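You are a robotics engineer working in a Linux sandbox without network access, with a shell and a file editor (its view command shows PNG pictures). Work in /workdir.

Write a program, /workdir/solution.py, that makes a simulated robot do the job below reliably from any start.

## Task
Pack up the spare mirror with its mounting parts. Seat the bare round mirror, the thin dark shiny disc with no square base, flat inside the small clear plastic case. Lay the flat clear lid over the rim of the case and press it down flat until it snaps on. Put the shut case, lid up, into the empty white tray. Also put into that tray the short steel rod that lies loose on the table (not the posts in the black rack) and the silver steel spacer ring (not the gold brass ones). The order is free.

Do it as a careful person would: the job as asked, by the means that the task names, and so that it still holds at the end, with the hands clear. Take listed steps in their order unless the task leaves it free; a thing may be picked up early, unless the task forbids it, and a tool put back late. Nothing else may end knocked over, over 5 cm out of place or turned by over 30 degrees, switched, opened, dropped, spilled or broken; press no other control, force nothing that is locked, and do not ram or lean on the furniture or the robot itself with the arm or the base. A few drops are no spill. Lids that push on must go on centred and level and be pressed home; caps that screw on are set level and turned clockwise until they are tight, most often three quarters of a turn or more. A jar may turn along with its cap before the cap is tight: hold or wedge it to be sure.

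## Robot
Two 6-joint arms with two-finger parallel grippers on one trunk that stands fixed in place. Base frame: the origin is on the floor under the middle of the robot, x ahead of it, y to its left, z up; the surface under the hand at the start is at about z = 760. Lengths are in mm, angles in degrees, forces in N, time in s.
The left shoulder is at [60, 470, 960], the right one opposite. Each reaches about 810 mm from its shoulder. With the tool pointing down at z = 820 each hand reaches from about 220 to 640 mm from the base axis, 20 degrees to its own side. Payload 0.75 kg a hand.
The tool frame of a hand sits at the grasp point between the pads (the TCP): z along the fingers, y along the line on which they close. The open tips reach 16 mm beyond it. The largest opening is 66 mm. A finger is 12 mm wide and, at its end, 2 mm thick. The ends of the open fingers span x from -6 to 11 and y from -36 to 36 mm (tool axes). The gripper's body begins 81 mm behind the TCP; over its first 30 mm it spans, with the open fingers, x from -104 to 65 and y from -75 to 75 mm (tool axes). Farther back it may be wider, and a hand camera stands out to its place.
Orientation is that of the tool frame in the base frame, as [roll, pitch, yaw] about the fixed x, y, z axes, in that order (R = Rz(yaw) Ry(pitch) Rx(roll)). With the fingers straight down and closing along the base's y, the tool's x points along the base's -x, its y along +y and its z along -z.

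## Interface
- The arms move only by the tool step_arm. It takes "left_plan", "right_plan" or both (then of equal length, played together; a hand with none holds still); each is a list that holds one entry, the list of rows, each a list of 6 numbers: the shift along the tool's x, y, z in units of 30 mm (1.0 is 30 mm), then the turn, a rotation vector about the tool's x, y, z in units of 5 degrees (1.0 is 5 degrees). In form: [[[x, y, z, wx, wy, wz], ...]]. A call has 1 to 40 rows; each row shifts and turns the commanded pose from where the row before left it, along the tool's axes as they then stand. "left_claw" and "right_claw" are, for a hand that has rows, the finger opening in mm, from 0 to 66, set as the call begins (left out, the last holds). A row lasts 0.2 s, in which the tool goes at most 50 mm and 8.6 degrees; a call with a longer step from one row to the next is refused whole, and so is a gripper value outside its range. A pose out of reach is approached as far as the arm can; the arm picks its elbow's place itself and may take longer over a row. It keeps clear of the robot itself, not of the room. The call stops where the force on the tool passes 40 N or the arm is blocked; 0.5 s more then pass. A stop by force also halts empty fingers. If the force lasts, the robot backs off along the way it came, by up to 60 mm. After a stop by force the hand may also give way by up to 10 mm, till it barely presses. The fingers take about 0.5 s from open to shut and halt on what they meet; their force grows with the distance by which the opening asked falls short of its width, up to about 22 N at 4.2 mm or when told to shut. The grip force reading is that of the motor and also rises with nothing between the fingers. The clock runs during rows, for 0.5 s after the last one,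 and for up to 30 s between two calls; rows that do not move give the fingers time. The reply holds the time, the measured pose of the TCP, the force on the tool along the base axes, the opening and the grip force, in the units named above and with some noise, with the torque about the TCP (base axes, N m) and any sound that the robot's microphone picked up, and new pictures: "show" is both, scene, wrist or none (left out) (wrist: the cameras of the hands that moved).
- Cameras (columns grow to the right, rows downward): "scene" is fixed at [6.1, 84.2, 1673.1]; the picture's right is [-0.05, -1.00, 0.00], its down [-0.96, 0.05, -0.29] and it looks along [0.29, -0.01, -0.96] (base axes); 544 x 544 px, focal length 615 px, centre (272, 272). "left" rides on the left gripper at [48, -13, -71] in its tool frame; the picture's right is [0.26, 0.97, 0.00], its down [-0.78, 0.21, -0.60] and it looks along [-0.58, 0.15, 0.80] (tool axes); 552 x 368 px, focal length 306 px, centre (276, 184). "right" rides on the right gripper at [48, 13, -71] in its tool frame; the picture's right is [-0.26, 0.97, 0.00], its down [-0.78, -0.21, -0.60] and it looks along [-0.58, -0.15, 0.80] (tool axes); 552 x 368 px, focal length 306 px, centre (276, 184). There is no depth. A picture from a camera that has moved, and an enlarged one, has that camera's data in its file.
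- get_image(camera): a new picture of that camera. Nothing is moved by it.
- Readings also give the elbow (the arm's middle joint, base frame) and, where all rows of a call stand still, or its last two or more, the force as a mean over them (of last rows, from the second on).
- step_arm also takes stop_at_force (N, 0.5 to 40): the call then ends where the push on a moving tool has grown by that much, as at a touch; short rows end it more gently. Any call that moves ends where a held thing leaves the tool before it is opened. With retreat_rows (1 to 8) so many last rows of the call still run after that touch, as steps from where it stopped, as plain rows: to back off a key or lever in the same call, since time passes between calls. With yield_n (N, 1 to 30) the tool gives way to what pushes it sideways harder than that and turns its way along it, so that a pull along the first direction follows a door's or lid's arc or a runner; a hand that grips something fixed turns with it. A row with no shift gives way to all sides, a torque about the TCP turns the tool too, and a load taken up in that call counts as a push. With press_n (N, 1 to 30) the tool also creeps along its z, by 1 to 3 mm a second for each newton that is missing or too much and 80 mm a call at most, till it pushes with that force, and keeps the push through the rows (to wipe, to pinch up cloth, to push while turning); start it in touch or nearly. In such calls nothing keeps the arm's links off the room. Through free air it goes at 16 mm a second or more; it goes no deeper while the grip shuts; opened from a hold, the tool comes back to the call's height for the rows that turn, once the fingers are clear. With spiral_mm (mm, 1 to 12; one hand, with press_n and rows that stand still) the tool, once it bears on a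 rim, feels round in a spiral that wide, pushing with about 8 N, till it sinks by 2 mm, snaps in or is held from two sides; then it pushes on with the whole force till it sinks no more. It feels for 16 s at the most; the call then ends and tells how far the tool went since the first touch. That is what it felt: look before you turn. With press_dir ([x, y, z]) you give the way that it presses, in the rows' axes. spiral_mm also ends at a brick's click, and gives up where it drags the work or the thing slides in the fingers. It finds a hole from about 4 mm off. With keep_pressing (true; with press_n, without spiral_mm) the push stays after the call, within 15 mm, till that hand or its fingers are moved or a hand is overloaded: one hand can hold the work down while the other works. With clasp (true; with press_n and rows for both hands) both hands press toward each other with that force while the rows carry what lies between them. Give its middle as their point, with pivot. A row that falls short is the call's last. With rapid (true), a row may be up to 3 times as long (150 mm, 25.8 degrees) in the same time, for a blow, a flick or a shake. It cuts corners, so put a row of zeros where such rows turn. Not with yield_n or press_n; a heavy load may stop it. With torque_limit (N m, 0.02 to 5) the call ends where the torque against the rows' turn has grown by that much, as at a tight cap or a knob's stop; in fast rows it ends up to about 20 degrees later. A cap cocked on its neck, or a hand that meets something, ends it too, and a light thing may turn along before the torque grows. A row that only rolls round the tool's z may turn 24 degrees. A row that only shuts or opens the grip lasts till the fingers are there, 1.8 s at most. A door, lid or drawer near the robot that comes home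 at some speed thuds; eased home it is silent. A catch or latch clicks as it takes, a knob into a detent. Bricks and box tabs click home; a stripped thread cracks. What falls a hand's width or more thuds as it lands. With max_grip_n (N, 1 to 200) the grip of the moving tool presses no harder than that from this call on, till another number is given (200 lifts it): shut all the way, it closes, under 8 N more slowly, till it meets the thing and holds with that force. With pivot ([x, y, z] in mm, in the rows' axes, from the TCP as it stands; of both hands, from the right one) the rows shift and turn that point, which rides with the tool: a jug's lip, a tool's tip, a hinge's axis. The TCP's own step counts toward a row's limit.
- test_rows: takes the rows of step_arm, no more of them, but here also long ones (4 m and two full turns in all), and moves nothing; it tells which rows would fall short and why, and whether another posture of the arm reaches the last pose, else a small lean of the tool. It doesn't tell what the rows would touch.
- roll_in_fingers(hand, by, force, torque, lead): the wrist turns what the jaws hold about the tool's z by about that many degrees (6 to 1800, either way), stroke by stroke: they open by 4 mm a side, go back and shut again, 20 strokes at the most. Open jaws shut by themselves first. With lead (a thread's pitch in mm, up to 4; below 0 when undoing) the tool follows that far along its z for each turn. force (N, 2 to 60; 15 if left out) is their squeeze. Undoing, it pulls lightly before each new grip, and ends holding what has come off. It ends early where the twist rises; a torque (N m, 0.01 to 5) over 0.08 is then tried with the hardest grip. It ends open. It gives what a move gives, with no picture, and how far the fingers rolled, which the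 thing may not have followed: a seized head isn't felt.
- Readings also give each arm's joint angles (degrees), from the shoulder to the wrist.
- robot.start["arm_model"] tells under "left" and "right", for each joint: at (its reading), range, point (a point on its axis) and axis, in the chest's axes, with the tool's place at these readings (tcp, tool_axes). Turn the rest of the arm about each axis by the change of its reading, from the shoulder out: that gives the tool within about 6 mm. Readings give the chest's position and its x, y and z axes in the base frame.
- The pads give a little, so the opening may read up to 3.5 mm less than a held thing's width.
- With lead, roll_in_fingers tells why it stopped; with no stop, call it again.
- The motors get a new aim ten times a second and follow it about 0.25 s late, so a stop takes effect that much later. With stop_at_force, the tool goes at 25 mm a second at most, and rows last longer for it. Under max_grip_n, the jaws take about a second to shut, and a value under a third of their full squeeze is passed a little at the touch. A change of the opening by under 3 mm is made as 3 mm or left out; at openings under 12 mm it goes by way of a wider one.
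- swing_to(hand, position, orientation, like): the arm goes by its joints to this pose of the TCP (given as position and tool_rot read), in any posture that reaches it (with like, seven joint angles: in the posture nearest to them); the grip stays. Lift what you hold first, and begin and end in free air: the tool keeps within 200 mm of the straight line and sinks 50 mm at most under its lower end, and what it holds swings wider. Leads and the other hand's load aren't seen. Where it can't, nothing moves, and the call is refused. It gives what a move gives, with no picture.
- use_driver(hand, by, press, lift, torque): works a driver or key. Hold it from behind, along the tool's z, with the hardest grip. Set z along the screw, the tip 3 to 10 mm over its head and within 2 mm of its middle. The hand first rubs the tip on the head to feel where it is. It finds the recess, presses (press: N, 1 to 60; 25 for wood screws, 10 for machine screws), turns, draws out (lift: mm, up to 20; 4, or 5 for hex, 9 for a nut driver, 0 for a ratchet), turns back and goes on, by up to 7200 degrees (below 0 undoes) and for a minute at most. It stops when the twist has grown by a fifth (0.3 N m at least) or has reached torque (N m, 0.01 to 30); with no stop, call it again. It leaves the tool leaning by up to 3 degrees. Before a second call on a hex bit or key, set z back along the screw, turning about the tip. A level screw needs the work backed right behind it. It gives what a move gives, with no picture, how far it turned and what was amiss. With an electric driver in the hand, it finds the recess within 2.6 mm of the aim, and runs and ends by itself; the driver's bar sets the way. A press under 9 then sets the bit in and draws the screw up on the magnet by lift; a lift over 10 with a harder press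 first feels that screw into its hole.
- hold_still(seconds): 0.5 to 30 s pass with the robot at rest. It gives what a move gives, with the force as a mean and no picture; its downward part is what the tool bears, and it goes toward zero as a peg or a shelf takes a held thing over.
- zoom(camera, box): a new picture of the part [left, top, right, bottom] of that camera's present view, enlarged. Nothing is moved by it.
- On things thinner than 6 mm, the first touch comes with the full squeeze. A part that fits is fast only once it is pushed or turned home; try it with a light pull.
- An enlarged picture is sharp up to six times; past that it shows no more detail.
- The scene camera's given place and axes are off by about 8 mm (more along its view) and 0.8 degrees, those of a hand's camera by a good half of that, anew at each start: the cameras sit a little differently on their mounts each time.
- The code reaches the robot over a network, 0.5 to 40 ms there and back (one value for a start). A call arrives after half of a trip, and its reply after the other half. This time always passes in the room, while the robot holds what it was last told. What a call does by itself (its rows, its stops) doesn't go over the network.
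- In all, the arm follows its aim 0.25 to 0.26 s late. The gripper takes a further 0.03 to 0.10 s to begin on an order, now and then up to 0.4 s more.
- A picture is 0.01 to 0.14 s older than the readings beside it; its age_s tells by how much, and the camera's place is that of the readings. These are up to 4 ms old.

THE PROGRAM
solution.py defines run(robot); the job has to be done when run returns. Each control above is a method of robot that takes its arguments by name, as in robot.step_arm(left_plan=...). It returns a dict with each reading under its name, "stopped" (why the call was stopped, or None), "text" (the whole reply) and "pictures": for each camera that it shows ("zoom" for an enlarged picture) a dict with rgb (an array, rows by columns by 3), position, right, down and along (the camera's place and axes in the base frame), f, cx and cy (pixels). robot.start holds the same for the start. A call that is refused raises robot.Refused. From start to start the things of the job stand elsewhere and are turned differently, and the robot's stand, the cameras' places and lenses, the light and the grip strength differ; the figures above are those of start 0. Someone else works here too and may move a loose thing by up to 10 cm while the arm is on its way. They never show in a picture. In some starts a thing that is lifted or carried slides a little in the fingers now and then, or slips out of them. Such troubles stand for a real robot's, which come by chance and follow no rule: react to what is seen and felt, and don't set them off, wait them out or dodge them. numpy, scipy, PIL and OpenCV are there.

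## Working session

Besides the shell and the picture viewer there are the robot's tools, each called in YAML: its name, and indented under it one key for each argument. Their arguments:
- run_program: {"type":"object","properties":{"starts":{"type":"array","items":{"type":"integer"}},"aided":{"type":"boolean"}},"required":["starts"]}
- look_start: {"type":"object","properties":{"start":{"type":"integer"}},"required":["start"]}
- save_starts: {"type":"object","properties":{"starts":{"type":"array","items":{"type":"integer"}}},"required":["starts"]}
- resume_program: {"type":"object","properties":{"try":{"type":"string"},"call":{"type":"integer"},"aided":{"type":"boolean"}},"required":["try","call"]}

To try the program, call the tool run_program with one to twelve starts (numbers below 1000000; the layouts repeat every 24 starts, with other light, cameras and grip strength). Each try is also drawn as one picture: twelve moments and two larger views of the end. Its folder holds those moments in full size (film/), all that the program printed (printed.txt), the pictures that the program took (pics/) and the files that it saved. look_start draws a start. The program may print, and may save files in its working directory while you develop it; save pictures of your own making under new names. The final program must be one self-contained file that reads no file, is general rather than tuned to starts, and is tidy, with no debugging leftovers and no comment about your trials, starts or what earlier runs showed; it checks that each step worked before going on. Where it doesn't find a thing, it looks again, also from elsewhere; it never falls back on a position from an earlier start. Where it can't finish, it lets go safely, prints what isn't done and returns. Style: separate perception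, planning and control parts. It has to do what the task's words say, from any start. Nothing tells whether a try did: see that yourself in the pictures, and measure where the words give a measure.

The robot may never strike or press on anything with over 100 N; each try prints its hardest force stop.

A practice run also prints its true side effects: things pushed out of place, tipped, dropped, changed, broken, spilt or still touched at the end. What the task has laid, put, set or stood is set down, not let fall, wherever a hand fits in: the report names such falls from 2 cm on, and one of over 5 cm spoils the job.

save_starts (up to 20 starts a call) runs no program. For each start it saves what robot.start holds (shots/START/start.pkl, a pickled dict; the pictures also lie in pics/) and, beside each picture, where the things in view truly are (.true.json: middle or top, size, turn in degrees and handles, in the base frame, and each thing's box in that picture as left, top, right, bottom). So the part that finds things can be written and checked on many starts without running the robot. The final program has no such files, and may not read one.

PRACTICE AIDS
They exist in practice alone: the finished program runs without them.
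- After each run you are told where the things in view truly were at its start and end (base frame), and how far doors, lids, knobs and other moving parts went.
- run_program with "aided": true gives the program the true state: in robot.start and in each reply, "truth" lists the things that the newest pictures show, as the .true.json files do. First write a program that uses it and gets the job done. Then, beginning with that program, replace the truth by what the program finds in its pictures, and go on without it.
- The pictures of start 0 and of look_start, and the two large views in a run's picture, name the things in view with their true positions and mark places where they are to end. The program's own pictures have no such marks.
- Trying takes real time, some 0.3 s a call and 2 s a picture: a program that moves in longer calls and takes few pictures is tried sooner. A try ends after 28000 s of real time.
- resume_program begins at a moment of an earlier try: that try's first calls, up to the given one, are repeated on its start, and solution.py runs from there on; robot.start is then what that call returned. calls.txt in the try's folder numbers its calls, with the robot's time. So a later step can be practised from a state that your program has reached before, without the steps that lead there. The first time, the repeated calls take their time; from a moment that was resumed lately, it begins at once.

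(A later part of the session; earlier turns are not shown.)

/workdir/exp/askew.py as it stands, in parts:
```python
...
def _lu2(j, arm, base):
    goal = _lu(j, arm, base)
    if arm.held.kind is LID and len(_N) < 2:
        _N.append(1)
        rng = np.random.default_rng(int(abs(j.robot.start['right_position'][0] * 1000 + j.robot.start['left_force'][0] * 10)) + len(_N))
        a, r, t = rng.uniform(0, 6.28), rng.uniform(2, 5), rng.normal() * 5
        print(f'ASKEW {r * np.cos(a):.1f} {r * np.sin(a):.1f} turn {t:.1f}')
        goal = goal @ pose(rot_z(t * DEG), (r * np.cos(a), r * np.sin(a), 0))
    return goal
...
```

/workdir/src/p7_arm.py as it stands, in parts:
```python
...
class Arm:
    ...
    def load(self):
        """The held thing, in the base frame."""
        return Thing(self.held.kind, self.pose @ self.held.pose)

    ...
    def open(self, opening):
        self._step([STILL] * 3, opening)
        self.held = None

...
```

run_program:
  starts: [151,152,153,154,157,158,159,160,161,162,164,165]

```text
start 151: the program ran to its end; ended at 339 s after 195 calls; force stops 0; side effects: none; picture: runs/035_start151/film.png
truly, at the start (base frame, mm): round mirror middle [295.0, -123.0, 763.0], turned 90.0 degrees; edge case top [354.0, -45.0, 764.0], turned 113.0 degrees; clear optics case middle [354.0, -45.0, 771.0], turned 113.0 degrees; drying tray top [369.0, 181.0, 761.0], turned -69.0 degrees; steel post middle [447.0, -119.0, 766.0], turned -117.0 degrees; drying tray middle [369.0, 181.0, 769.0], turned -69.0 degrees; steel spacer middle [275.0, -16.0, 765.0], turned -15.0 degrees; optics case lid middle [350.0, -190.0, 763.0], turned -90.0 degrees; upper mirror knob middle [517.0, -282.0, 862.0], turned to 0.0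 degrees (shut 0.0, open 120.0); lid middle [520.0, 160.0, 810.0], turned -90.0 degrees; long optical post middle [510.0, -70.0, 803.0], turned -90.0 degrees; short optical post middle [510.0, -110.0, 791.0], turned -90.0 degrees; lower mirror knob middle [541.0, -258.0, 828.0], turned to 0.0 degrees (shut 0.0, open 120.0); post rack middle [510.0, -130.0, 773.0], turned -90.0 degrees; crystal jar middle [520.0, 160.0, 786.0], turned -90.0 degrees; lab beaker middle [535.0, 240.0, 807.0], turned -90.0 degrees
truly, at the end (base frame, mm): round mirror middle [382.0, 156.0, 771.0], turned 112.0 degrees; edge case top [383.0, 156.0, 768.0], turned 111.0 degrees; clear optics case middle [383.0, 156.0, 775.0], turned 111.0 degrees; drying tray top [369.0, 181.0, 761.0], turned -69.0 degrees; steel post middle [377.0, 227.0, 770.0], turned -159.0 degrees; drying tray middle [369.0, 181.0, 769.0], turned -69.0 degrees; steel spacer middle [339.0, 213.0, 769.0], turned -115.0 degrees; cured mirror middle [483.0, -450.0, 768.0], turned -98.0 degrees; waveplate lever middle [563.0, -479.0, 854.0], turned to -0.0 degrees (shut 0.0, open 46.0); hex key middle [485.0, -590.0, 762.0], turned -90.0 degrees; lower mirror knob middle [541.0, -258.0, 828.0], turned to 0.0 degrees (shut 0.0, open 120.0); filter wheel middle [584.0, -668.0, 845.0], turned to 0.0 degrees (shut 0.0, open 270.0); lab beaker middle [535.0, 240.0, 807.0], turned -90.0 degrees; optics case lid middle [383.0, 156.0, 787.0], turned 111.0 degrees
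truly, parts that move: upper mirror knob turns from 0 (shut) to 120 (open) degrees: 0 at the start, 0 to 0 on the way, 0 at the end; lower mirror knob turns from 0 (shut) to 120 (open) degrees: 0 at the start, 0 to 0 on the way, 0 at the end; waveplate lever turns from 0 (shut) to 46 (open) degrees: -0 at the start, -0 to -0 on the way, -0 at the end; filter wheel turns from 0 (shut) to 270 (open) degrees: 0 at the start, 0 to 0 on the way, 0 at the end
the job is done

start 152: the program ran to its end; ended at 307 s after 194 calls; force stops 0; side effects: none; picture: runs/035_start152/film.png
truly, at the start (base frame, mm): round mirror middle [264.0, -108.0, 763.0], turned 165.0 degrees; edge case top [345.0, 37.0, 764.0], turned 119.0 degrees; clear optics case middle [345.0, 37.0, 771.0], turned 119.0 degrees; drying tray top [331.0, 218.0, 761.0], turned 0.0 degrees; steel post middle [432.0, 52.0, 766.0], turned -62.0 degrees; drying tray middle [331.0, 218.0, 769.0], turned 0.0 degrees; steel spacer middle [239.0, 52.0, 765.0], turned 60.0 degrees; optics case lid middle [350.0, -140.0, 763.0], turned -90.0 degrees; lid middle [535.0, 385.0, 943.0], turned -90.0 degrees; long optical post middle [510.0, -20.0, 803.0], turned -90.0 degrees; short optical post middle [510.0, -60.0, 791.0], turned -90.0 degrees; post rack middle [510.0, -80.0, 773.0], turned -90.0 degrees; upper mirror knob middle [517.0, -232.0, 862.0], turned to 0.0 degrees (shut 0.0, open 120.0); lid middle [520.0, 210.0, 810.0], turned -90.0 degrees; lower mirror knob middle [541.0, -208.0, 828.0], turned to 0.0 degrees (shut 0.0, open 120.0); lab beaker middle [535.0, 290.0, 807.0], turned -90.0 degrees
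truly, at the end (base frame, mm): round mirror middle [356.0, 217.0, 771.0], turned -10.0 degrees; edge case top [357.0, 218.0, 768.0], turned 91.0 degrees; clear optics case middle [357.0, 218.0, 775.0], turned 91.0 degrees; drying tray top [331.0, 218.0, 761.0], turned 0.0 degrees; steel post middle [299.0, 195.0, 770.0], turned -90.0 degrees; drying tray middle [331.0, 218.0, 769.0], turned 0.0 degrees; steel spacer middle [298.0, 236.0, 769.0], turned 60.0 degrees; deionised water bottle middle [535.0, 385.0, 854.0], turned -90.0 degrees; waveplate lever middle [564.0, -428.0, 854.0], turned to -0.0 degrees (shut 0.0, open 46.0); cured mirror middle [483.0, -400.0, 768.0], turned -98.0 degrees; hex key middle [485.0, -540.0, 762.0], turned -90.0 degrees; upper mirror knob middle [517.0, -232.0, 862.0], turned to 0.0 degrees (shut 0.0, open 120.0); optics case lid middle [357.0, 218.0, 787.0], turned 90.0 degrees; filter wheel middle [584.0, -618.0, 845.0], turned to 0.0 degrees (shut 0.0, open 270.0); lab beaker middle [535.0, 290.0, 807.0], turned -90.0 degrees; beam shutter middle [560.0, -692.0, 865.0], slid to 0.0 (shut 0.0, open 25.0)
truly, parts that move: upper mirror knob turns from 0 (shut) to 120 (open) degrees: 0 at the start, 0 to 0 on the way, 0 at the end; lower mirror knob turns from 0 (shut) to 120 (open) degrees: 0 at the start, 0 to 0 on the way, 0 at the end; waveplate lever turns from 0 (shut) to 46 (open) degrees: -0 at the start, -0 to -0 on the way, -0 at the end; filter wheel turns from 0 (shut) to 270 (open) degrees: 0 at the start, 0 to 0 on the way, 0 at the end; beam shutter slides from 0 (shut) to 25 (open) mm: 0 at the start, 0 to 0 on the way, 0 at the end
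the job is done

start 153: the program ran to its end; ended at 340 s after 205 calls; force stops 0; side effects: none; picture: runs/035_start153/film.png
truly, at the start (base frame, mm): round mirror middle [227.0, -60.0, 763.0], turned -151.0 degrees; edge case top [394.0, 38.0, 764.0], turned 70.0 degrees; clear optics case middle [394.0, 38.0, 771.0], turned 70.0 degrees; drying tray top [287.0, 187.0, 761.0], turned -39.0 degrees; steel post middle [447.0, -69.0, 766.0], turned 138.0 degrees; drying tray middle [287.0, 187.0, 769.0], turned -39.0 degrees; steel spacer middle [232.0, 11.0, 765.0], turned -46.0 degrees; lid middle [535.0, 385.0, 943.0], turned -90.0 degrees; optics case lid middle [350.0, -140.0, 763.0], turned -90.0 degrees; long optical post middle [510.0, -20.0, 803.0], turned -90.0 degrees; deionised water bottle middle [535.0, 385.0, 854.0], turned -90.0 degrees; short optical post middle [510.0, -60.0, 791.0], turned -90.0 degrees; lid middle [520.0, 210.0, 810.0], turned -90.0 degrees; lab beaker middle [535.0, 290.0, 807.0], turned -90.0 degrees; post rack middle [510.0, -80.0, 773.0], turned -90.0 degrees; crystal jar middle [520.0, 210.0, 786.0], turned -90.0 degrees
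truly, at the end (base frame, mm): round mirror middle [266.0, 204.0, 771.0], turned 171.0 degrees; edge case top [266.0, 204.0, 768.0], turned 51.0 degrees; clear optics case middle [266.0, 204.0, 775.0], turned 51.0 degrees; drying tray top [287.0, 187.0, 761.0], turned -39.0 degrees; steel post middle [298.0, 149.0, 770.0], turned 51.0 degrees; drying tray middle [287.0, 187.0, 769.0], turned -39.0 degrees; steel spacer middle [329.0, 176.0, 769.0], turned -84.0 degrees; waveplate lever middle [564.0, -428.0, 854.0], turned to -0.0 degrees (shut 0.0, open 46.0); cured mirror middle [483.0, -400.0, 768.0], turned -98.0 degrees; hex key middle [485.0, -540.0, 762.0], turned -90.0 degrees; upper mirror knob middle [517.0, -232.0, 862.0], turned to 0.0 degrees (shut 0.0, open 120.0); filter wheel middle [584.0, -618.0, 845.0], turned to 0.0 degrees (shut 0.0, open 270.0); optics case lid middle [266.0, 204.0, 787.0], turned -129.0 degrees; lab beaker middle [535.0, 290.0, 807.0], turned -90.0 degrees; lower mirror knob middle [541.0, -208.0, 828.0], turned to 0.0 degrees (shut 0.0, open 120.0); lid middle [520.0, 210.0, 810.0], turned -90.0 degrees
truly, parts that move: lower mirror knob turns from 0 (shut) to 120 (open) degrees: 0 at the start, 0 to 0 on the way, 0 at the end; waveplate lever turns from 0 (shut) to 46 (open) degrees: -0 at the start, -0 to -0 on the way, -0 at the end; upper mirror knob turns from 0 (shut) to 120 (open) degrees: 0 at the start, 0 to 0 on the way, 0 at the end; filter wheel turns from 0 (shut) to 270 (open) degrees: 0 at the start, 0 to 0 on the way, 0 at the end
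the job is done

start 154: the program ran to its end; ended at 297 s after 180 calls; force stops 0; side effects: none; picture: runs/035_start154/film.png
truly, at the start (base frame, mm): round mirror middle [227.0, -121.0, 763.0], turned -150.0 degrees; edge case top [360.0, 32.0, 764.0], turned -91.0 degrees; clear optics case middle [360.0, 32.0, 771.0], turned -91.0 degrees; drying tray top [405.0, 207.0, 761.0], turned 86.0 degrees; steel post middle [442.0, 85.0, 766.0], turned 56.0 degrees; drying tray middle [405.0, 207.0, 769.0], turned 86.0 degrees; steel spacer middle [225.0, 170.0, 765.0], turned -67.0 degrees; optics case lid middle [350.0, -140.0, 763.0], turned -90.0 degrees; long optical post middle [510.0, -20.0, 803.0], turned -90.0 degrees; short optical post middle [510.0, -60.0, 791.0], turned -90.0 degrees; post rack middle [510.0, -80.0, 773.0], turned -90.0 degrees; upper mirror knob middle [517.0, -232.0, 862.0], turned to 0.0 degrees (shut 0.0, open 120.0); lid middle [535.0, 385.0, 943.0], turned -90.0 degrees; lower mirror knob middle [541.0, -208.0, 828.0], turned to 0.0 degrees (shut 0.0, open 120.0); thumbscrew middle [508.0, 87.0, 775.0], turned -90.0 degrees; thumbscrew middle [532.0, 64.0, 775.0], turned -90.0 degrees
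truly, at the end (base frame, mm): round mirror middle [407.0, 235.0, 771.0], turned 26.0 degrees; edge case top [411.0, 234.0, 768.0], turned 85.0 degrees; clear optics case middle [411.0, 234.0, 775.0], turned 85.0 degrees; drying tray top [405.0, 207.0, 761.0], turned 86.0 degrees; steel post middle [429.0, 165.0, 770.0], turned 176.0 degrees; drying tray middle [405.0, 207.0, 769.0], turned 86.0 degrees; steel spacer middle [385.0, 170.0, 769.0], turned -11.0 degrees; lid middle [535.0, 385.0, 943.0], turned -90.0 degrees; waveplate lever middle [564.0, -429.0, 854.0], turned to -0.0 degrees (shut 0.0, open 46.0); cured mirror middle [483.0, -400.0, 768.0], turned -98.0 degrees; deionised water bottle middle [535.0, 385.0, 854.0], turned -90.0 degrees; hex key middle [485.0, -540.0, 762.0], turned -90.0 degrees; upper mirror knob middle [517.0, -232.0, 862.0], turned to 0.0 degrees (shut 0.0, open 120.0); filter wheel middle [584.0, -618.0, 845.0], turned to 0.0 degrees (shut 0.0, open 270.0); optics case lid middle [411.0, 234.0, 787.0], turned -95.0 degrees; beam shutter middle [560.0, -692.0, 865.0], slid to 0.0 (shut 0.0, open 25.0)
truly, parts that move: upper mirror knob turns from 0 (shut) to 120 (open) degrees: 0 at the start, 0 to 0 on the way, 0 at the end; lower mirror knob turns from 0 (shut) to 120 (open) degrees: 0 at the start, 0 to 0 on the way, 0 at the end; waveplate lever turns from 0 (shut) to 46 (open) degrees: -0 at the start, -0 to -0 on the way, -0 at the end; filter wheel turns from 0 (shut) to 270 (open) degrees: 0 at the start, 0 to 0 on the way, 0 at the end; beam shutter slides from 0 (shut) to 25 (open) mm: 0 at the start, 0 to 0 on the way, 0 at the end
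the job is done

start 157: the program ran to its end; ended at 279 s after 174 calls; force stops 0; side effects: none; picture: runs/035_start157/film.png
truly, at the start (base frame, mm): round mirror middle [323.0, 98.0, 763.0], turned 17.0 degrees; edge case top [393.0, 24.0, 764.0], turned 106.0 degrees; clear optics case middle [393.0, 24.0, 771.0], turned 106.0 degrees; drying tray top [309.0, 324.0, 761.0], turned 70.0 degrees; steel post middle [369.0, 180.0, 766.0], turned -7.0 degrees; drying tray middle [309.0, 324.0, 769.0], turned 70.0 degrees; steel spacer middle [242.0, 137.0, 765.0], turned 173.0 degrees; lid middle [535.0, 435.0, 943.0], turned -90.0 degrees; optics case lid middle [350.0, -90.0, 763.0], turned -90.0 degrees; long optical post middle [510.0, 30.0, 803.0], turned -90.0 degrees; short optical post middle [510.0, -10.0, 791.0], turned -90.0 degrees; lid middle [520.0, 260.0, 810.0], turned -90.0 degrees; deionised water bottle middle [535.0, 435.0, 854.0], turned -90.0 degrees; lab beaker middle [535.0, 340.0, 807.0], turned -90.0 degrees; post rack middle [510.0, -30.0, 773.0], turned -90.0 degrees; crystal jar middle [520.0, 260.0, 786.0], turned -90.0 degrees
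truly, at the end (base frame, mm): round mirror middle [300.0, 298.0, 771.0], turned -95.0 degrees; edge case top [300.0, 298.0, 768.0], turned 160.0 degrees; clear optics case middle [300.0, 298.0, 775.0], turned 160.0 degrees; drying tray top [309.0, 324.0, 761.0], turned 70.0 degrees; steel post middle [343.0, 345.0, 770.0], turned -20.0 degrees; drying tray middle [309.0, 324.0, 769.0], turned 70.0 degrees; steel spacer middle [305.0, 361.0, 769.0], turned -148.0 degrees; hex key middle [485.0, -490.0, 762.0], turned -90.0 degrees; optics case lid middle [300.0, 298.0, 787.0], turned 160.0 degrees; deionised water bottle middle [535.0, 435.0, 854.0], turned -90.0 degrees; waveplate lever middle [564.0, -379.0, 854.0], turned to -0.0 degrees (shut 0.0, open 46.0); cured mirror middle [483.0, -350.0, 768.0], turned -98.0 degrees; filter wheel middle [584.0, -568.0, 845.0], turned to 0.0 degrees (shut 0.0, open 270.0); beam shutter middle [560.0, -642.0, 865.0], slid to 0.0 (shut 0.0, open 25.0); lab beaker middle [535.0, 340.0, 807.0], turned -90.0 degrees; lid middle [520.0, 260.0, 810.0], turned -90.0 degrees
truly, parts that move: upper mirror knob turns from 0 (shut) to 120 (open) degrees: 0 at the start, 0 to 0 on the way, 0 at the end; waveplate lever turns from 0 (shut) to 46 (open) degrees: -0 at the start, -0 to -0 on the way, -0 at the end; lower mirror knob turns from 0 (shut) to 120 (open) degrees: 0 at the start, 0 to 0 on the way, 0 at the end; filter wheel turns from 0 (shut) to 270 (open) degrees: 0 at the start, 0 to 0 on the way, 0 at the end; beam shutter slides from 0 (shut) to 25 (open) mm: 0 at the start, 0 to 0 on the way, 0 at the end
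the job is done

start 158: the program ran to its end; ended at 324 s after 193 calls; force stops 0; side effects: none; picture: runs/035_start158/film.png
truly, at the start (base frame, mm): round mirror middle [242.0, -153.0, 763.0], turned -47.0 degrees; edge case top [246.0, -77.0, 764.0], turned 89.0 degrees; clear optics case middle [246.0, -77.0, 771.0], turned 89.0 degrees; drying tray top [312.0, 203.0, 761.0], turned 32.0 degrees; steel post middle [383.0, -31.0, 766.0], turned 138.0 degrees; drying tray middle [312.0, 203.0, 769.0], turned 32.0 degrees; steel spacer middle [311.0, 85.0, 765.0], turned 113.0 degrees; lid middle [520.0, 210.0, 810.0], turned -90.0 degrees; thumbscrew middle [508.0, 133.0, 775.0], turned -90.0 degrees; thumbscrew middle [508.0, 87.0, 775.0], turned -90.0 degrees; crystal jar middle [520.0, 210.0, 786.0], turned -90.0 degrees; screw tray middle [520.0, 100.0, 771.0], turned -90.0 degrees; thumbscrew middle [532.0, 110.0, 775.0], turned -90.0 degrees; long optical post middle [510.0, -20.0, 803.0], turned -90.0 degrees; thumbscrew middle [532.0, 64.0, 775.0], turned -90.0 degrees; optics case lid middle [350.0, -140.0, 763.0], turned -90.0 degrees
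truly, at the end (base frame, mm): round mirror middle [333.0, 217.0, 771.0], turned -13.0 degrees; edge case top [336.0, 217.0, 768.0], turned -57.0 degrees; clear optics case middle [336.0, 217.0, 775.0], turned -57.0 degrees; drying tray top [312.0, 203.0, 761.0], turned 32.0 degrees; steel post middle [273.0, 205.0, 770.0], turned 123.0 degrees; drying tray middle [312.0, 203.0, 769.0], turned 32.0 degrees; steel spacer middle [295.0, 172.0, 769.0], turned 144.0 degrees; waveplate lever middle [564.0, -429.0, 854.0], turned to -0.0 degrees (shut 0.0, open 46.0); cured mirror middle [483.0, -400.0, 768.0], turned -98.0 degrees; deionised water bottle middle [535.0, 385.0, 854.0], turned -90.0 degrees; hex key middle [485.0, -540.0, 762.0], turned -90.0 degrees; upper mirror knob middle [517.0, -232.0, 862.0], turned to 0.0 degrees (shut 0.0, open 120.0); optics case lid middle [336.0, 217.0, 787.0], turned 123.0 degrees; filter wheel middle [584.0, -618.0, 845.0], turned to 0.0 degrees (shut 0.0, open 270.0); lab beaker middle [535.0, 290.0, 807.0], turned -90.0 degrees; beam shutter middle [560.0, -692.0, 865.0], slid to 0.0 (shut 0.0, open 25.0)
truly, parts that move: upper mirror knob turns from 0 (shut) to 120 (open) degrees: 0 at the start, 0 to 0 on the way, 0 at the end; lower mirror knob turns from 0 (shut) to 120 (open) degrees: 0 at the start, 0 to 0 on the way, 0 at the end; filter wheel turns from 0 (shut) to 270 (open) degrees: 0 at the start, 0 to 0 on the way, 0 at the end; waveplate lever turns from 0 (shut) to 46 (open) degrees: -0 at the start, -0 to -0 on the way, -0 at the end; beam shutter slides from 0 (shut) to 25 (open) mm: 0 at the start, 0 to 0 on the way, 0 at the end
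the job is done

start 159: the program ran to its end; ended at 309 s after 194 calls; force stops 0; side effects: none; picture: runs/035_start159/film.png
truly, at the start (base frame, mm): round mirror middle [332.0, -69.0, 763.0], turned 45.0 degrees; edge case top [272.0, -145.0, 764.0], turned -58.0 degrees; clear optics case middle [272.0, -145.0, 771.0], turned -58.0 degrees; drying tray top [312.0, 228.0, 761.0], turned -120.0 degrees; steel post middle [442.0, 21.0, 766.0], turned -132.0 degrees; drying tray middle [312.0, 228.0, 769.0], turned -120.0 degrees; steel spacer middle [319.0, 11.0, 765.0], turned -80.0 degrees; lid middle [535.0, 335.0, 943.0], turned -90.0 degrees; lid middle [520.0, 160.0, 810.0], turned -90.0 degrees; lab beaker middle [535.0, 240.0, 807.0], turned -90.0 degrees; deionised water bottle middle [535.0, 335.0, 854.0], turned -90.0 degrees; crystal jar middle [520.0, 160.0, 786.0], turned -90.0 degrees; thumbscrew middle [508.0, 83.0, 775.0], turned -90.0 degrees; thumbscrew middle [508.0, 37.0, 775.0], turned -90.0 degrees; optics case lid middle [350.0, -190.0, 763.0], turned -90.0 degrees; thumbscrew middle [532.0, 60.0, 775.0], turned -90.0 degrees
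truly, at the end (base frame, mm): round mirror middle [327.0, 253.0, 771.0], turned 106.0 degrees; edge case top [326.0, 253.0, 768.0], turned -29.0 degrees; clear optics case middle [326.0, 253.0, 775.0], turned -29.0 degrees; drying tray top [312.0, 228.0, 761.0], turned -120.0 degrees; steel post middle [281.0, 207.0, 770.0], turned -30.0 degrees; drying tray middle [312.0, 228.0, 769.0], turned -120.0 degrees; steel spacer middle [307.0, 187.0, 769.0], turned 1.0 degrees; waveplate lever middle [563.0, -479.0, 854.0], turned to -0.0 degrees (shut 0.0, open 46.0); cured mirror middle [483.0, -450.0, 768.0], turned -98.0 degrees; upper mirror knob middle [517.0, -282.0, 862.0], turned to 0.0 degrees (shut 0.0, open 120.0); deionised water bottle middle [535.0, 335.0, 854.0], turned -90.0 degrees; optics case lid middle [326.0, 253.0, 787.0], turned 151.0 degrees; hex key middle [485.0, -590.0, 762.0], turned -90.0 degrees; lower mirror knob middle [541.0, -258.0, 828.0], turned to 0.0 degrees (shut 0.0, open 120.0); filter wheel middle [584.0, -668.0, 845.0], turned to 0.0 degrees (shut 0.0, open 270.0); lab beaker middle [535.0, 240.0, 807.0], turned -90.0 degrees
truly, parts that move: upper mirror knob turns from 0 (shut) to 120 (open) degrees: 0 at the start, 0 to 0 on the way, 0 at the end; lower mirror knob turns from 0 (shut) to 120 (open) degrees: 0 at the start, 0 to 0 on the way, 0 at the end; waveplate lever turns from 0 (shut) to 46 (open) degrees: -0 at the start, -0 to -0 on the way, -0 at the end; filter wheel turns from 0 (shut) to 270 (open) degrees: 0 at the start, 0 to 0 on the way, 0 at the end
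the spacer ring is not where it was
the job is done

start 160: the program ran to its end; ended at 338 s after 208 calls; force stops 0; side effects: none; picture: runs/035_start160/film.png
truly, at the start (base frame, mm): round mirror middle [284.0, -119.0, 763.0], turned -135.0 degrees; edge case top [385.0, 4.0, 764.0], turned -28.0 degrees; clear optics case middle [385.0, 4.0, 771.0], turned -28.0 degrees; drying tray top [346.0, 167.0, 761.0], turned -7.0 degrees; steel post middle [304.0, 48.0, 766.0], turned 167.0 degrees; drying tray middle [346.0, 167.0, 769.0], turned -7.0 degrees; steel spacer middle [225.0, 179.0, 765.0], turned 40.0 degrees; optics case lid middle [350.0, -140.0, 763.0], turned -90.0 degrees; upper mirror knob middle [517.0, -232.0, 862.0], turned to 0.0 degrees (shut 0.0, open 120.0); short optical post middle [510.0, -60.0, 791.0], turned -90.0 degrees; long optical post middle [510.0, -20.0, 803.0], turned -90.0 degrees; lid middle [535.0, 385.0, 943.0], turned -90.0 degrees; lower mirror knob middle [541.0, -208.0, 828.0], turned to 0.0 degrees (shut 0.0, open 120.0); post rack middle [510.0, -80.0, 773.0], turned -90.0 degrees; lid middle [520.0, 210.0, 810.0], turned -90.0 degrees; deionised water bottle middle [535.0, 385.0, 854.0], turned -90.0 degrees
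truly, at the end (base frame, mm): round mirror middle [373.0, 171.0, 771.0], turned 37.0 degrees; edge case top [374.0, 169.0, 768.0], turned 83.0 degrees; clear optics case middle [374.0, 169.0, 775.0], turned 83.0 degrees; drying tray top [346.0, 167.0, 761.0], turned -7.0 degrees; steel post middle [311.0, 149.0, 770.0], turned 83.0 degrees; drying tray middle [346.0, 167.0, 769.0], turned -7.0 degrees; steel spacer middle [317.0, 188.0, 769.0], turned 34.0 degrees; waveplate lever middle [564.0, -429.0, 854.0], turned to -0.0 degrees (shut 0.0, open 46.0); deionised water bottle middle [535.0, 385.0, 854.0], turned -90.0 degrees; cured mirror middle [483.0, -400.0, 768.0], turned -98.0 degrees; hex key middle [485.0, -540.0, 762.0], turned -90.0 degrees; upper mirror knob middle [517.0, -232.0, 862.0], turned to 0.0 degrees (shut 0.0, open 120.0); filter wheel middle [584.0, -618.0, 845.0], turned to 0.0 degrees (shut 0.0, open 270.0); lab beaker middle [535.0, 290.0, 807.0], turned -90.0 degrees; lower mirror knob middle [541.0, -208.0, 828.0], turned to 0.0 degrees (shut 0.0, open 120.0); optics case lid middle [374.0, 169.0, 787.0], turned -97.0 degrees
truly, parts that move: upper mirror knob turns from 0 (shut) to 120 (open) degrees: 0 at the start, 0 to 0 on the way, 0 at the end; lower mirror knob turns from 0 (shut) to 120 (open) degrees: 0 at the start, 0 to 0 on the way, 0 at the end; waveplate lever turns from 0 (shut) to 46 (open) degrees: -0 at the start, -0 to -0 on the way, -0 at the end; filter wheel turns from 0 (shut) to 270 (open) degrees: 0 at the start, 0 to 0 on the way, 0 at the end
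the job is done

start 161: the program ran to its end; ended at 369 s after 233 calls; force stops 0; side effects: none; picture: runs/035_start161/film.png
truly, at the start (base frame, mm): round mirror middle [285.0, 18.0, 763.0], turned -115.0 degrees; edge case top [350.0, 88.0, 764.0], turned -6.0 degrees; clear optics case middle [350.0, 88.0, 771.0], turned -6.0 degrees; drying tray top [295.0, 279.0, 761.0], turned 166.0 degrees; steel post middle [431.0, 67.0, 766.0], turned 119.0 degrees; drying tray middle [295.0, 279.0, 769.0], turned 166.0 degrees; steel spacer middle [227.0, 65.0, 765.0], turned -92.0 degrees; lid middle [535.0, 435.0, 943.0], turned -90.0 degrees; optics case lid middle [350.0, -90.0, 763.0], turned -90.0 degrees; deionised water bottle middle [535.0, 435.0, 854.0], turned -90.0 degrees; long optical post middle [510.0, 30.0, 803.0], turned -90.0 degrees; short optical post middle [510.0, -10.0, 791.0], turned -90.0 degrees; post rack middle [510.0, -30.0, 773.0], turned -90.0 degrees; upper mirror knob middle [517.0, -182.0, 862.0], turned to 0.0 degrees (shut 0.0, open 120.0); lab beaker middle [535.0, 340.0, 807.0], turned -90.0 degrees; lower mirror knob middle [541.0, -158.0, 828.0], turned to 0.0 degrees (shut 0.0, open 120.0)
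truly, at the end (base frame, mm): round mirror middle [265.0, 289.0, 771.0], turned -7.0 degrees; edge case top [265.0, 288.0, 768.0], turned 75.0 degrees; clear optics case middle [265.0, 288.0, 775.0], turned 75.0 degrees; drying tray top [295.0, 279.0, 761.0], turned 166.0 degrees; steel post middle [317.0, 244.0, 770.0], turned 75.0 degrees; drying tray middle [295.0, 279.0, 769.0], turned 166.0 degrees; steel spacer middle [339.0, 284.0, 769.0], turned -106.0 degrees; lid middle [535.0, 435.0, 943.0], turned -90.0 degrees; deionised water bottle middle [535.0, 435.0, 854.0], turned -90.0 degrees; hex key middle [485.0, -490.0, 762.0], turned -90.0 degrees; waveplate lever middle [564.0, -379.0, 854.0], turned to -0.0 degrees (shut 0.0, open 46.0); optics case lid middle [265.0, 288.0, 787.0], turned -104.0 degrees; cured mirror middle [483.0, -350.0, 768.0], turned -98.0 degrees; filter wheel middle [584.0, -568.0, 845.0], turned to 0.0 degrees (shut 0.0, open 270.0); beam shutter middle [560.0, -642.0, 865.0], slid to 0.0 (shut 0.0, open 25.0); lab beaker middle [535.0, 340.0, 807.0], turned -90.0 degrees
truly, parts that move: upper mirror knob turns from 0 (shut) to 120 (open) degrees: 0 at the start, 0 to 0 on the way, 0 at the end; lower mirror knob turns from 0 (shut) to 120 (open) degrees: 0 at the start, 0 to 0 on the way, 0 at the end; waveplate lever turns from 0 (shut) to 46 (open) degrees: -0 at the start, -0 to -0 on the way, -0 at the end; filter wheel turns from 0 (shut) to 270 (open) degrees: 0 at the start, 0 to 0 on the way, 0 at the end; beam shutter slides from 0 (shut) to 25 (open) mm: 0 at the start, 0 to 0 on the way, 0 at the end
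the case is not where it was
the case is not where it was
the job is done

start 162: the program ran to its end; ended at 283 s after 181 calls; force stops 0; side effects: none; picture: runs/035_start162/film.png
truly, at the start (base frame, mm): round mirror middle [242.0, 12.0, 763.0], turned 46.0 degrees; edge case top [363.0, 0.0, 764.0], turned -19.0 degrees; clear optics case middle [363.0, 0.0, 771.0], turned -19.0 degrees; drying tray top [365.0, 279.0, 761.0], turned 98.0 degrees; steel post middle [448.0, 123.0, 766.0], turned -152.0 degrees; drying tray middle [365.0, 279.0, 769.0], turned 98.0 degrees; steel spacer middle [368.0, 169.0, 765.0], turned 85.0 degrees; lid middle [535.0, 385.0, 943.0], turned -90.0 degrees; optics case lid middle [350.0, -140.0, 763.0], turned -90.0 degrees; long optical post middle [510.0, -20.0, 803.0], turned -90.0 degrees; short optical post middle [510.0, -60.0, 791.0], turned -90.0 degrees; post rack middle [510.0, -80.0, 773.0], turned -90.0 degrees; upper mirror knob middle [517.0, -232.0, 862.0], turned to 0.0 degrees (shut 0.0, open 120.0); deionised water bottle middle [535.0, 385.0, 854.0], turned -90.0 degrees; lower mirror knob middle [541.0, -208.0, 828.0], turned to 0.0 degrees (shut 0.0, open 120.0); thumbscrew middle [508.0, 87.0, 775.0], turned -90.0 degrees
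truly, at the end (base frame, mm): round mirror middle [361.0, 297.0, 771.0], turned 42.0 degrees; edge case top [362.0, 307.0, 768.0], turned 8.0 degrees; clear optics case middle [362.0, 307.0, 775.0], turned 8.0 degrees; drying tray top [365.0, 279.0, 761.0], turned 98.0 degrees; steel post middle [385.0, 250.0, 770.0], turned -172.0 degrees; drying tray middle [365.0, 279.0, 769.0], turned 98.0 degrees; steel spacer middle [354.0, 237.0, 769.0], turned 93.0 degrees; lid middle [535.0, 385.0, 943.0], turned -90.0 degrees; optics case lid middle [362.0, 307.0, 787.0], turned -173.0 degrees; waveplate lever middle [564.0, -429.0, 854.0], turned to -0.0 degrees (shut 0.0, open 46.0); deionised water bottle middle [535.0, 385.0, 854.0], turned -90.0 degrees; cured mirror middle [483.0, -400.0, 768.0], turned -98.0 degrees; hex key middle [485.0, -540.0, 762.0], turned -90.0 degrees; upper mirror knob middle [517.0, -232.0, 862.0], turned to 0.0 degrees (shut 0.0, open 120.0); filter wheel middle [584.0, -618.0, 845.0], turned to 0.0 degrees (shut 0.0, open 270.0); lab beaker middle [535.0, 290.0, 807.0], turned -90.0 degrees
truly, parts that move: upper mirror knob turns from 0 (shut) to 120 (open) degrees: 0 at the start, 0 to 0 on the way, 0 at the end; lower mirror knob turns from 0 (shut) to 120 (open) degrees: 0 at the start, 0 to 0 on the way, 0 at the end; waveplate lever turns from 0 (shut) to 46 (open) degrees: -0 at the start, -0 to -0 on the way, -0 at the end; filter wheel turns from 0 (shut) to 270 (open) degrees: 0 at the start, 0 to 0 on the way, 0 at the end
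the right arm was stopped: stopped in row 8 (right hand): the held thing left the tool; the commanded pose is now the measured one
the job is done

start 164: the program ran to its end; ended at 293 s after 180 calls; force stops 0; side effects: none; picture: runs/035_start164/film.png
truly, at the start (base frame, mm): round mirror middle [256.0, -92.0, 763.0], turned -144.0 degrees; edge case top [372.0, -35.0, 764.0], turned -17.0 degrees; clear optics case middle [372.0, -35.0, 771.0], turned -17.0 degrees; drying tray top [386.0, 259.0, 761.0], turned 55.0 degrees; steel post middle [309.0, 100.0, 766.0], turned 58.0 degrees; drying tray middle [386.0, 259.0, 769.0], turned 55.0 degrees; steel spacer middle [287.0, 7.0, 765.0], turned -7.0 degrees; long optical post middle [510.0, -70.0, 803.0], turned -90.0 degrees; optics case lid middle [350.0, -190.0, 763.0], turned -90.0 degrees; short optical post middle [510.0, -110.0, 791.0], turned -90.0 degrees; lid middle [535.0, 335.0, 943.0], turned -90.0 degrees; post rack middle [510.0, -130.0, 773.0], turned -90.0 degrees; thumbscrew middle [508.0, 37.0, 775.0], turned -90.0 degrees; thumbscrew middle [532.0, 14.0, 775.0], turned -90.0 degrees; screw tray middle [520.0, 50.0, 771.0], turned -90.0 degrees; thumbscrew middle [508.0, 83.0, 775.0], turned -90.0 degrees
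truly, at the end (base frame, mm): round mirror middle [371.0, 237.0, 771.0], turned -88.0 degrees; edge case top [369.0, 237.0, 768.0], turned 145.0 degrees; clear optics case middle [369.0, 237.0, 775.0], turned 145.0 degrees; drying tray top [386.0, 259.0, 761.0], turned 55.0 degrees; steel post middle [419.0, 275.0, 770.0], turned -35.0 degrees; drying tray middle [386.0, 259.0, 769.0], turned 55.0 degrees; steel spacer middle [395.0, 301.0, 769.0], turned -89.0 degrees; cured mirror middle [483.0, -450.0, 768.0], turned -98.0 degrees; waveplate lever middle [564.0, -478.0, 854.0], turned to -0.0 degrees (shut 0.0, open 46.0); upper mirror knob middle [517.0, -282.0, 862.0], turned to 0.0 degrees (shut 0.0, open 120.0); hex key middle [485.0, -590.0, 762.0], turned -90.0 degrees; optics case lid middle [369.0, 237.0, 787.0], turned -35.0 degrees; lower mirror knob middle [541.0, -258.0, 828.0], turned to 0.0 degrees (shut 0.0, open 120.0); filter wheel middle [584.0, -668.0, 845.0], turned to 0.0 degrees (shut 0.0, open 270.0); lab beaker middle [535.0, 240.0, 807.0], turned -90.0 degrees
truly, parts that move: upper mirror knob turns from 0 (shut) to 120 (open) degrees: 0 at the start, 0 to 0 on the way, 0 at the end; lower mirror knob turns from 0 (shut) to 120 (open) degrees: 0 at the start, 0 to 0 on the way, 0 at the end; waveplate lever turns from 0 (shut) to 46 (open) degrees: -0 at the start, -0 to -0 on the way, -0 at the end; filter wheel turns from 0 (shut) to 270 (open) degrees: 0 at the start, 0 to 0 on the way, 0 at the end
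the mirror is not where it was
the job is done

start 165: the program ran to its end; ended at 430 s after 247 calls; force stops 0; side effects: none; picture: runs/035_start165/film.png
truly, at the start (base frame, mm): round mirror middle [246.0, 40.0, 763.0], turned 171.0 degrees; edge case top [336.0, -38.0, 764.0], turned 79.0 degrees; clear optics case middle [336.0, -38.0, 771.0], turned 79.0 degrees; drying tray top [360.0, 115.0, 761.0], turned 176.0 degrees; steel post middle [447.0, -51.0, 766.0], turned 103.0 degrees; drying tray middle [360.0, 115.0, 769.0], turned 176.0 degrees; steel spacer middle [223.0, -118.0, 765.0], turned -166.0 degrees; lid middle [535.0, 335.0, 943.0], turned -90.0 degrees; lid middle [520.0, 160.0, 810.0], turned -90.0 degrees; lab beaker middle [535.0, 240.0, 807.0], turned -90.0 degrees; crystal jar middle [520.0, 160.0, 786.0], turned -90.0 degrees; deionised water bottle middle [535.0, 335.0, 854.0], turned -90.0 degrees; thumbscrew middle [508.0, 83.0, 775.0], turned -90.0 degrees; thumbscrew middle [508.0, 37.0, 775.0], turned -90.0 degrees; thumbscrew middle [532.0, 60.0, 775.0], turned -90.0 degrees; screw tray middle [520.0, 50.0, 771.0], turned -90.0 degrees
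truly, at the end (base frame, mm): round mirror middle [337.0, 115.0, 771.0], turned 94.0 degrees; edge case top [333.0, 120.0, 768.0], turned -3.0 degrees; clear optics case middle [333.0, 120.0, 775.0], turned -3.0 degrees; drying tray top [360.0, 115.0, 761.0], turned 176.0 degrees; steel post middle [397.0, 90.0, 770.0], turned 86.0 degrees; drying tray middle [360.0, 115.0, 769.0], turned 176.0 degrees; steel spacer middle [402.0, 129.0, 769.0], turned -170.0 degrees; waveplate lever middle [563.0, -479.0, 854.0], turned to -0.0 degrees (shut 0.0, open 46.0); cured mirror middle [483.0, -450.0, 768.0], turned -98.0 degrees; upper mirror knob middle [517.0, -282.0, 862.0], turned to 0.0 degrees (shut 0.0, open 120.0); hex key middle [485.0, -590.0, 762.0], turned -90.0 degrees; lower mirror knob middle [541.0, -258.0, 828.0], turned to 0.0 degrees (shut 0.0, open 120.0); filter wheel middle [584.0, -668.0, 845.0], turned to 0.0 degrees (shut 0.0, open 270.0); lab beaker middle [535.0, 240.0, 807.0], turned -90.0 degrees; optics case lid middle [333.0, 120.0, 787.0], turned 177.0 degrees; lid middle [520.0, 160.0, 810.0], turned -90.0 degrees
truly, parts that move: upper mirror knob turns from 0 (shut) to 120 (open) degrees: 0 at the start, 0 to 0 on the way, 0 at the end; lower mirror knob turns from 0 (shut) to 120 (open) degrees: 0 at the start, 0 to 0 on the way, 0 at the end; waveplate lever turns from 0 (shut) to 46 (open) degrees: -0 at the start, -0 to -0 on the way, -0 at the end; filter wheel turns from 0 (shut) to 270 (open) degrees: 0 at the start, 0 to 0 on the way, 0 at the end
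the job is done
```

View /workdir/runs/035_start162/film.png

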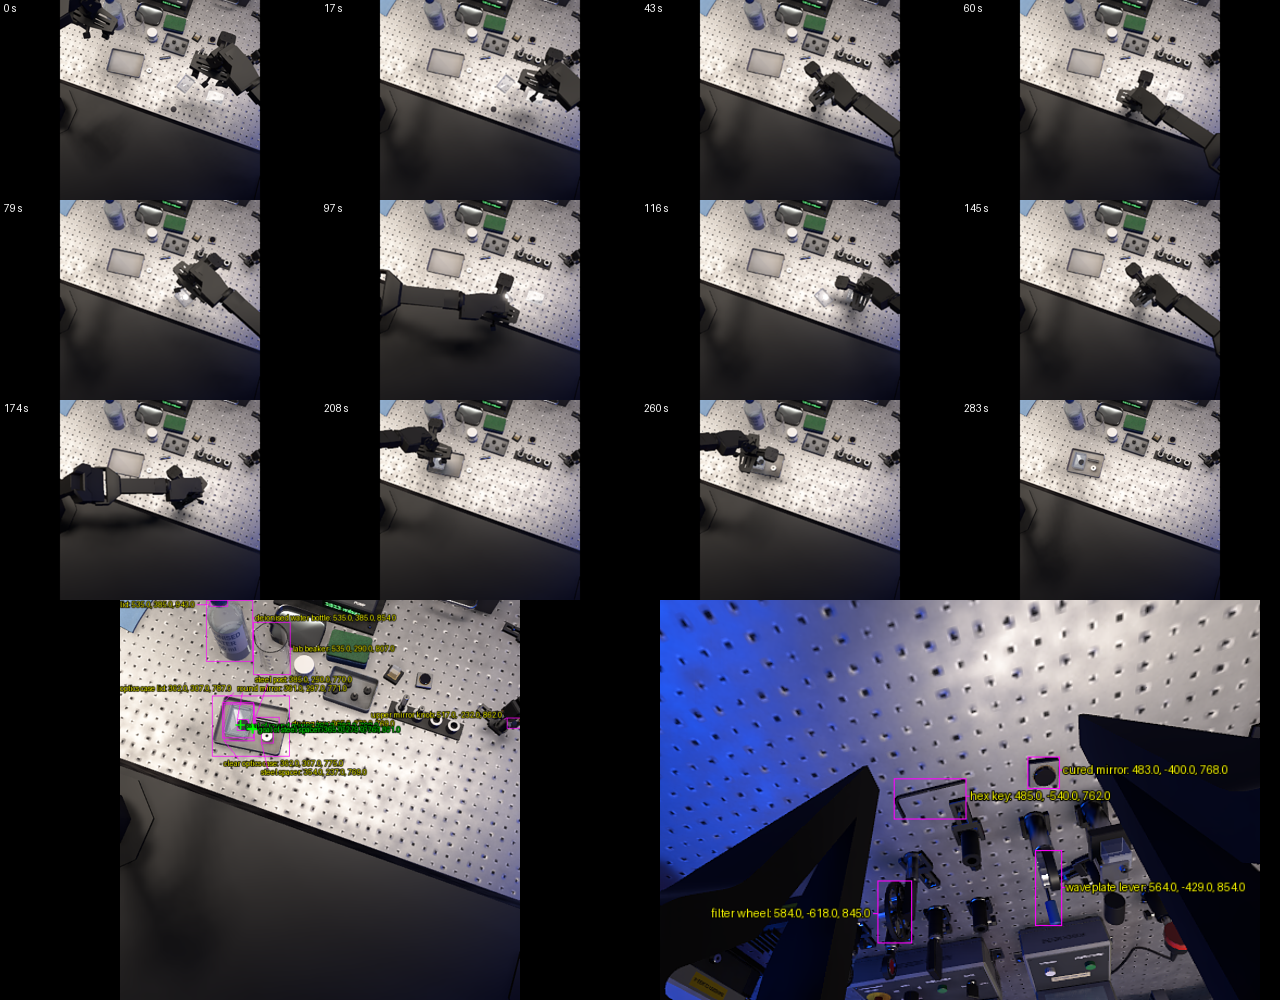

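```bash
cd /workdir; ls runs/035_start162 runs/035_start162/film; for s in 151 152 153 154 157 158 159 160 161 162 164 165; do echo -n "$s snaps: "; grep -c -i snap runs/035_start$s/calls.txt; done; head -5 runs/035_start162/calls.txt | cut -c1-250; grep -n -i "left the tool\|thud\|snap" runs/035_start162/calls.txt | cut -c1-250
```

```text
runs/035_start162:
calls.txt
film
film.png
pics
printed.txt
solution.py

runs/035_start162/film:
00_0s.png
01_17s.png
02_43s.png
03_60s.png
04_79s.png
05_97s.png
06_116s.png
07_145s.png
08_174s.png
09_208s.png
10_260s.png
11_283s.png
151 snaps: 0
152 snaps: 0
153 snaps: 0
154 snaps: 0
157 snaps: 0
158 snaps: 0
159 snaps: 0
160 snaps: 0
161 snaps: 0
162 snaps: 0
164 snaps: 0
165 snaps: 0
1 2.8 s step_arm
2 7.5 s step_arm
3 7.5 s get_image
4 7.6 s zoom
5 7.8 s zoom
```

```bash
cd /workdir; ls runs/035_start162/pics | tr '\n' ' ' | cut -c1-1500; echo; cat runs/035_start162/pics/$(ls runs/035_start162/pics | grep zoom | grep json | tail -1); cat > /tmp/ends.py <<'E'
import sys,glob,json,numpy as np,cv2
def ends(run,trays,out):
    ims=[]
    for s,xy in trays.items():
        d=f'/workdir/runs/{run}_start{s}/pics'
        best=None
        fs=sorted(glob.glob(d+'/*zoom*.json'))[-8:]
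        last=max(int(f.split('/')[-1].split('_')[0]) for f in fs)
        for f in fs:
            if int(f.split('/')[-1].split('_')[0])<last-7: continue
            j=json.load(open(f));im=cv2.imread(f.replace('.json','.png'))
            p=np.array([*xy,770.])-j['position'];z=p@j['along']
            u=j['cx']+j['f']*(p@j['right'])/z;v=j['cy']+j['f']*(p@j['down'])/z
            m=min(u,v,im.shape[1]-u,im.shape[0]-v);k=j['f']/z
            if best is None or m>best[0]: best=(m,im,u,v,k)
        m,im,u,v,k=best;r=105*k
        M=np.array([[200/r,0,200-200*u/r],[0,200/r,200-200*v/r]])
        c=cv2.warpAffine(im,M,(400,400),flags=cv2.INTER_CUBIC);cv2.putText(c,str(s),(5,20),0,0.7,(0,255,255),2);ims.append(c)
    while len(ims)%4: ims.append(np.zeros_like(ims[0]))
    cv2.imwrite(out,np.vstack([np.hstack(ims[i:i+4]) for i in range(0,len(ims),4)]))
E
python3 - <<'E'
exec(open('/tmp/ends.py').read())
ends('035',{151:(369,181),152:(331,218),153:(287,187),154:(405,207),157:(309,324),158:(312,203),159:(312,228),160:(346,167),161:(295,279),162:(365,279),164:(386,259),165:(360,115)},'/workdir/v/ends035.png')
E
```

```text
000_left.json 000_left.png 000_right.json 000_right.png 000_scene.json 000_scene.png 004_scene.json 004_scene.png 005_zoom.json 005_zoom.png 006_zoom.json 006_zoom.png 007_zoom.json 007_zoom.png 008_zoom.json 008_zoom.png 009_zoom.json 009_zoom.png 010_zoom.json 010_zoom.png 011_zoom.json 011_zoom.png 014_right.json 014_right.png 016_right.json 016_right.png 019_right.json 019_right.png 021_right.json 021_right.png 031_right.json 031_right.png 042_right.json 042_right.png 045_right.json 045_right.png 047_right.json 047_right.png 056_right.json 056_right.png 063_scene.json 063_scene.png 064_zoom.json 064_zoom.png 065_zoom.json 065_zoom.png 066_zoom.json 066_zoom.png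 067_zoom.json 067_zoom.png 068_zoom.json 068_zoom.png 069_zoom.json 069_zoom.png 072_left.json 072_left.png 074_left.json 074_left.png 081_right.json 081_right.png 083_right.json 083_right.png 094_right.json 094_right.png 097_right.json 097_right.png 100_right.json 100_right.png 107_right.json 107_right.png 122_right.json 122_right.png 129_left.json 129_left.png 131_left.json 131_left.png 140_left.json 140_left.png 142_left.json 142_left.png 146_left.json 146_left.png 155_left.json 155_left.png 157_left.json 157_left.png 159_left.json 159_left.png 166_left.json 166_left.png 168_left.json 168_left.png 172_left.json 172_left.png 179_left.json 179_left.png 181_left.json 181_left.png 184_left.json 184_left.png 190_left.json 190_left.png 193_left.json 193_left.png 196_left.json 196_left.png 205_left.json 205_left.png 20

{"position": [95.4, 15.9, 1663.4], "right": [0.3457, -0.9383, 0.0], "down": [-0.9202, -0.339, -0.1957], "along": [0.1836, 0.0677, -0.9807], "f": 1726.3, "cx": 652.8, "cy": 822.0, "age_s": 0.095}
```

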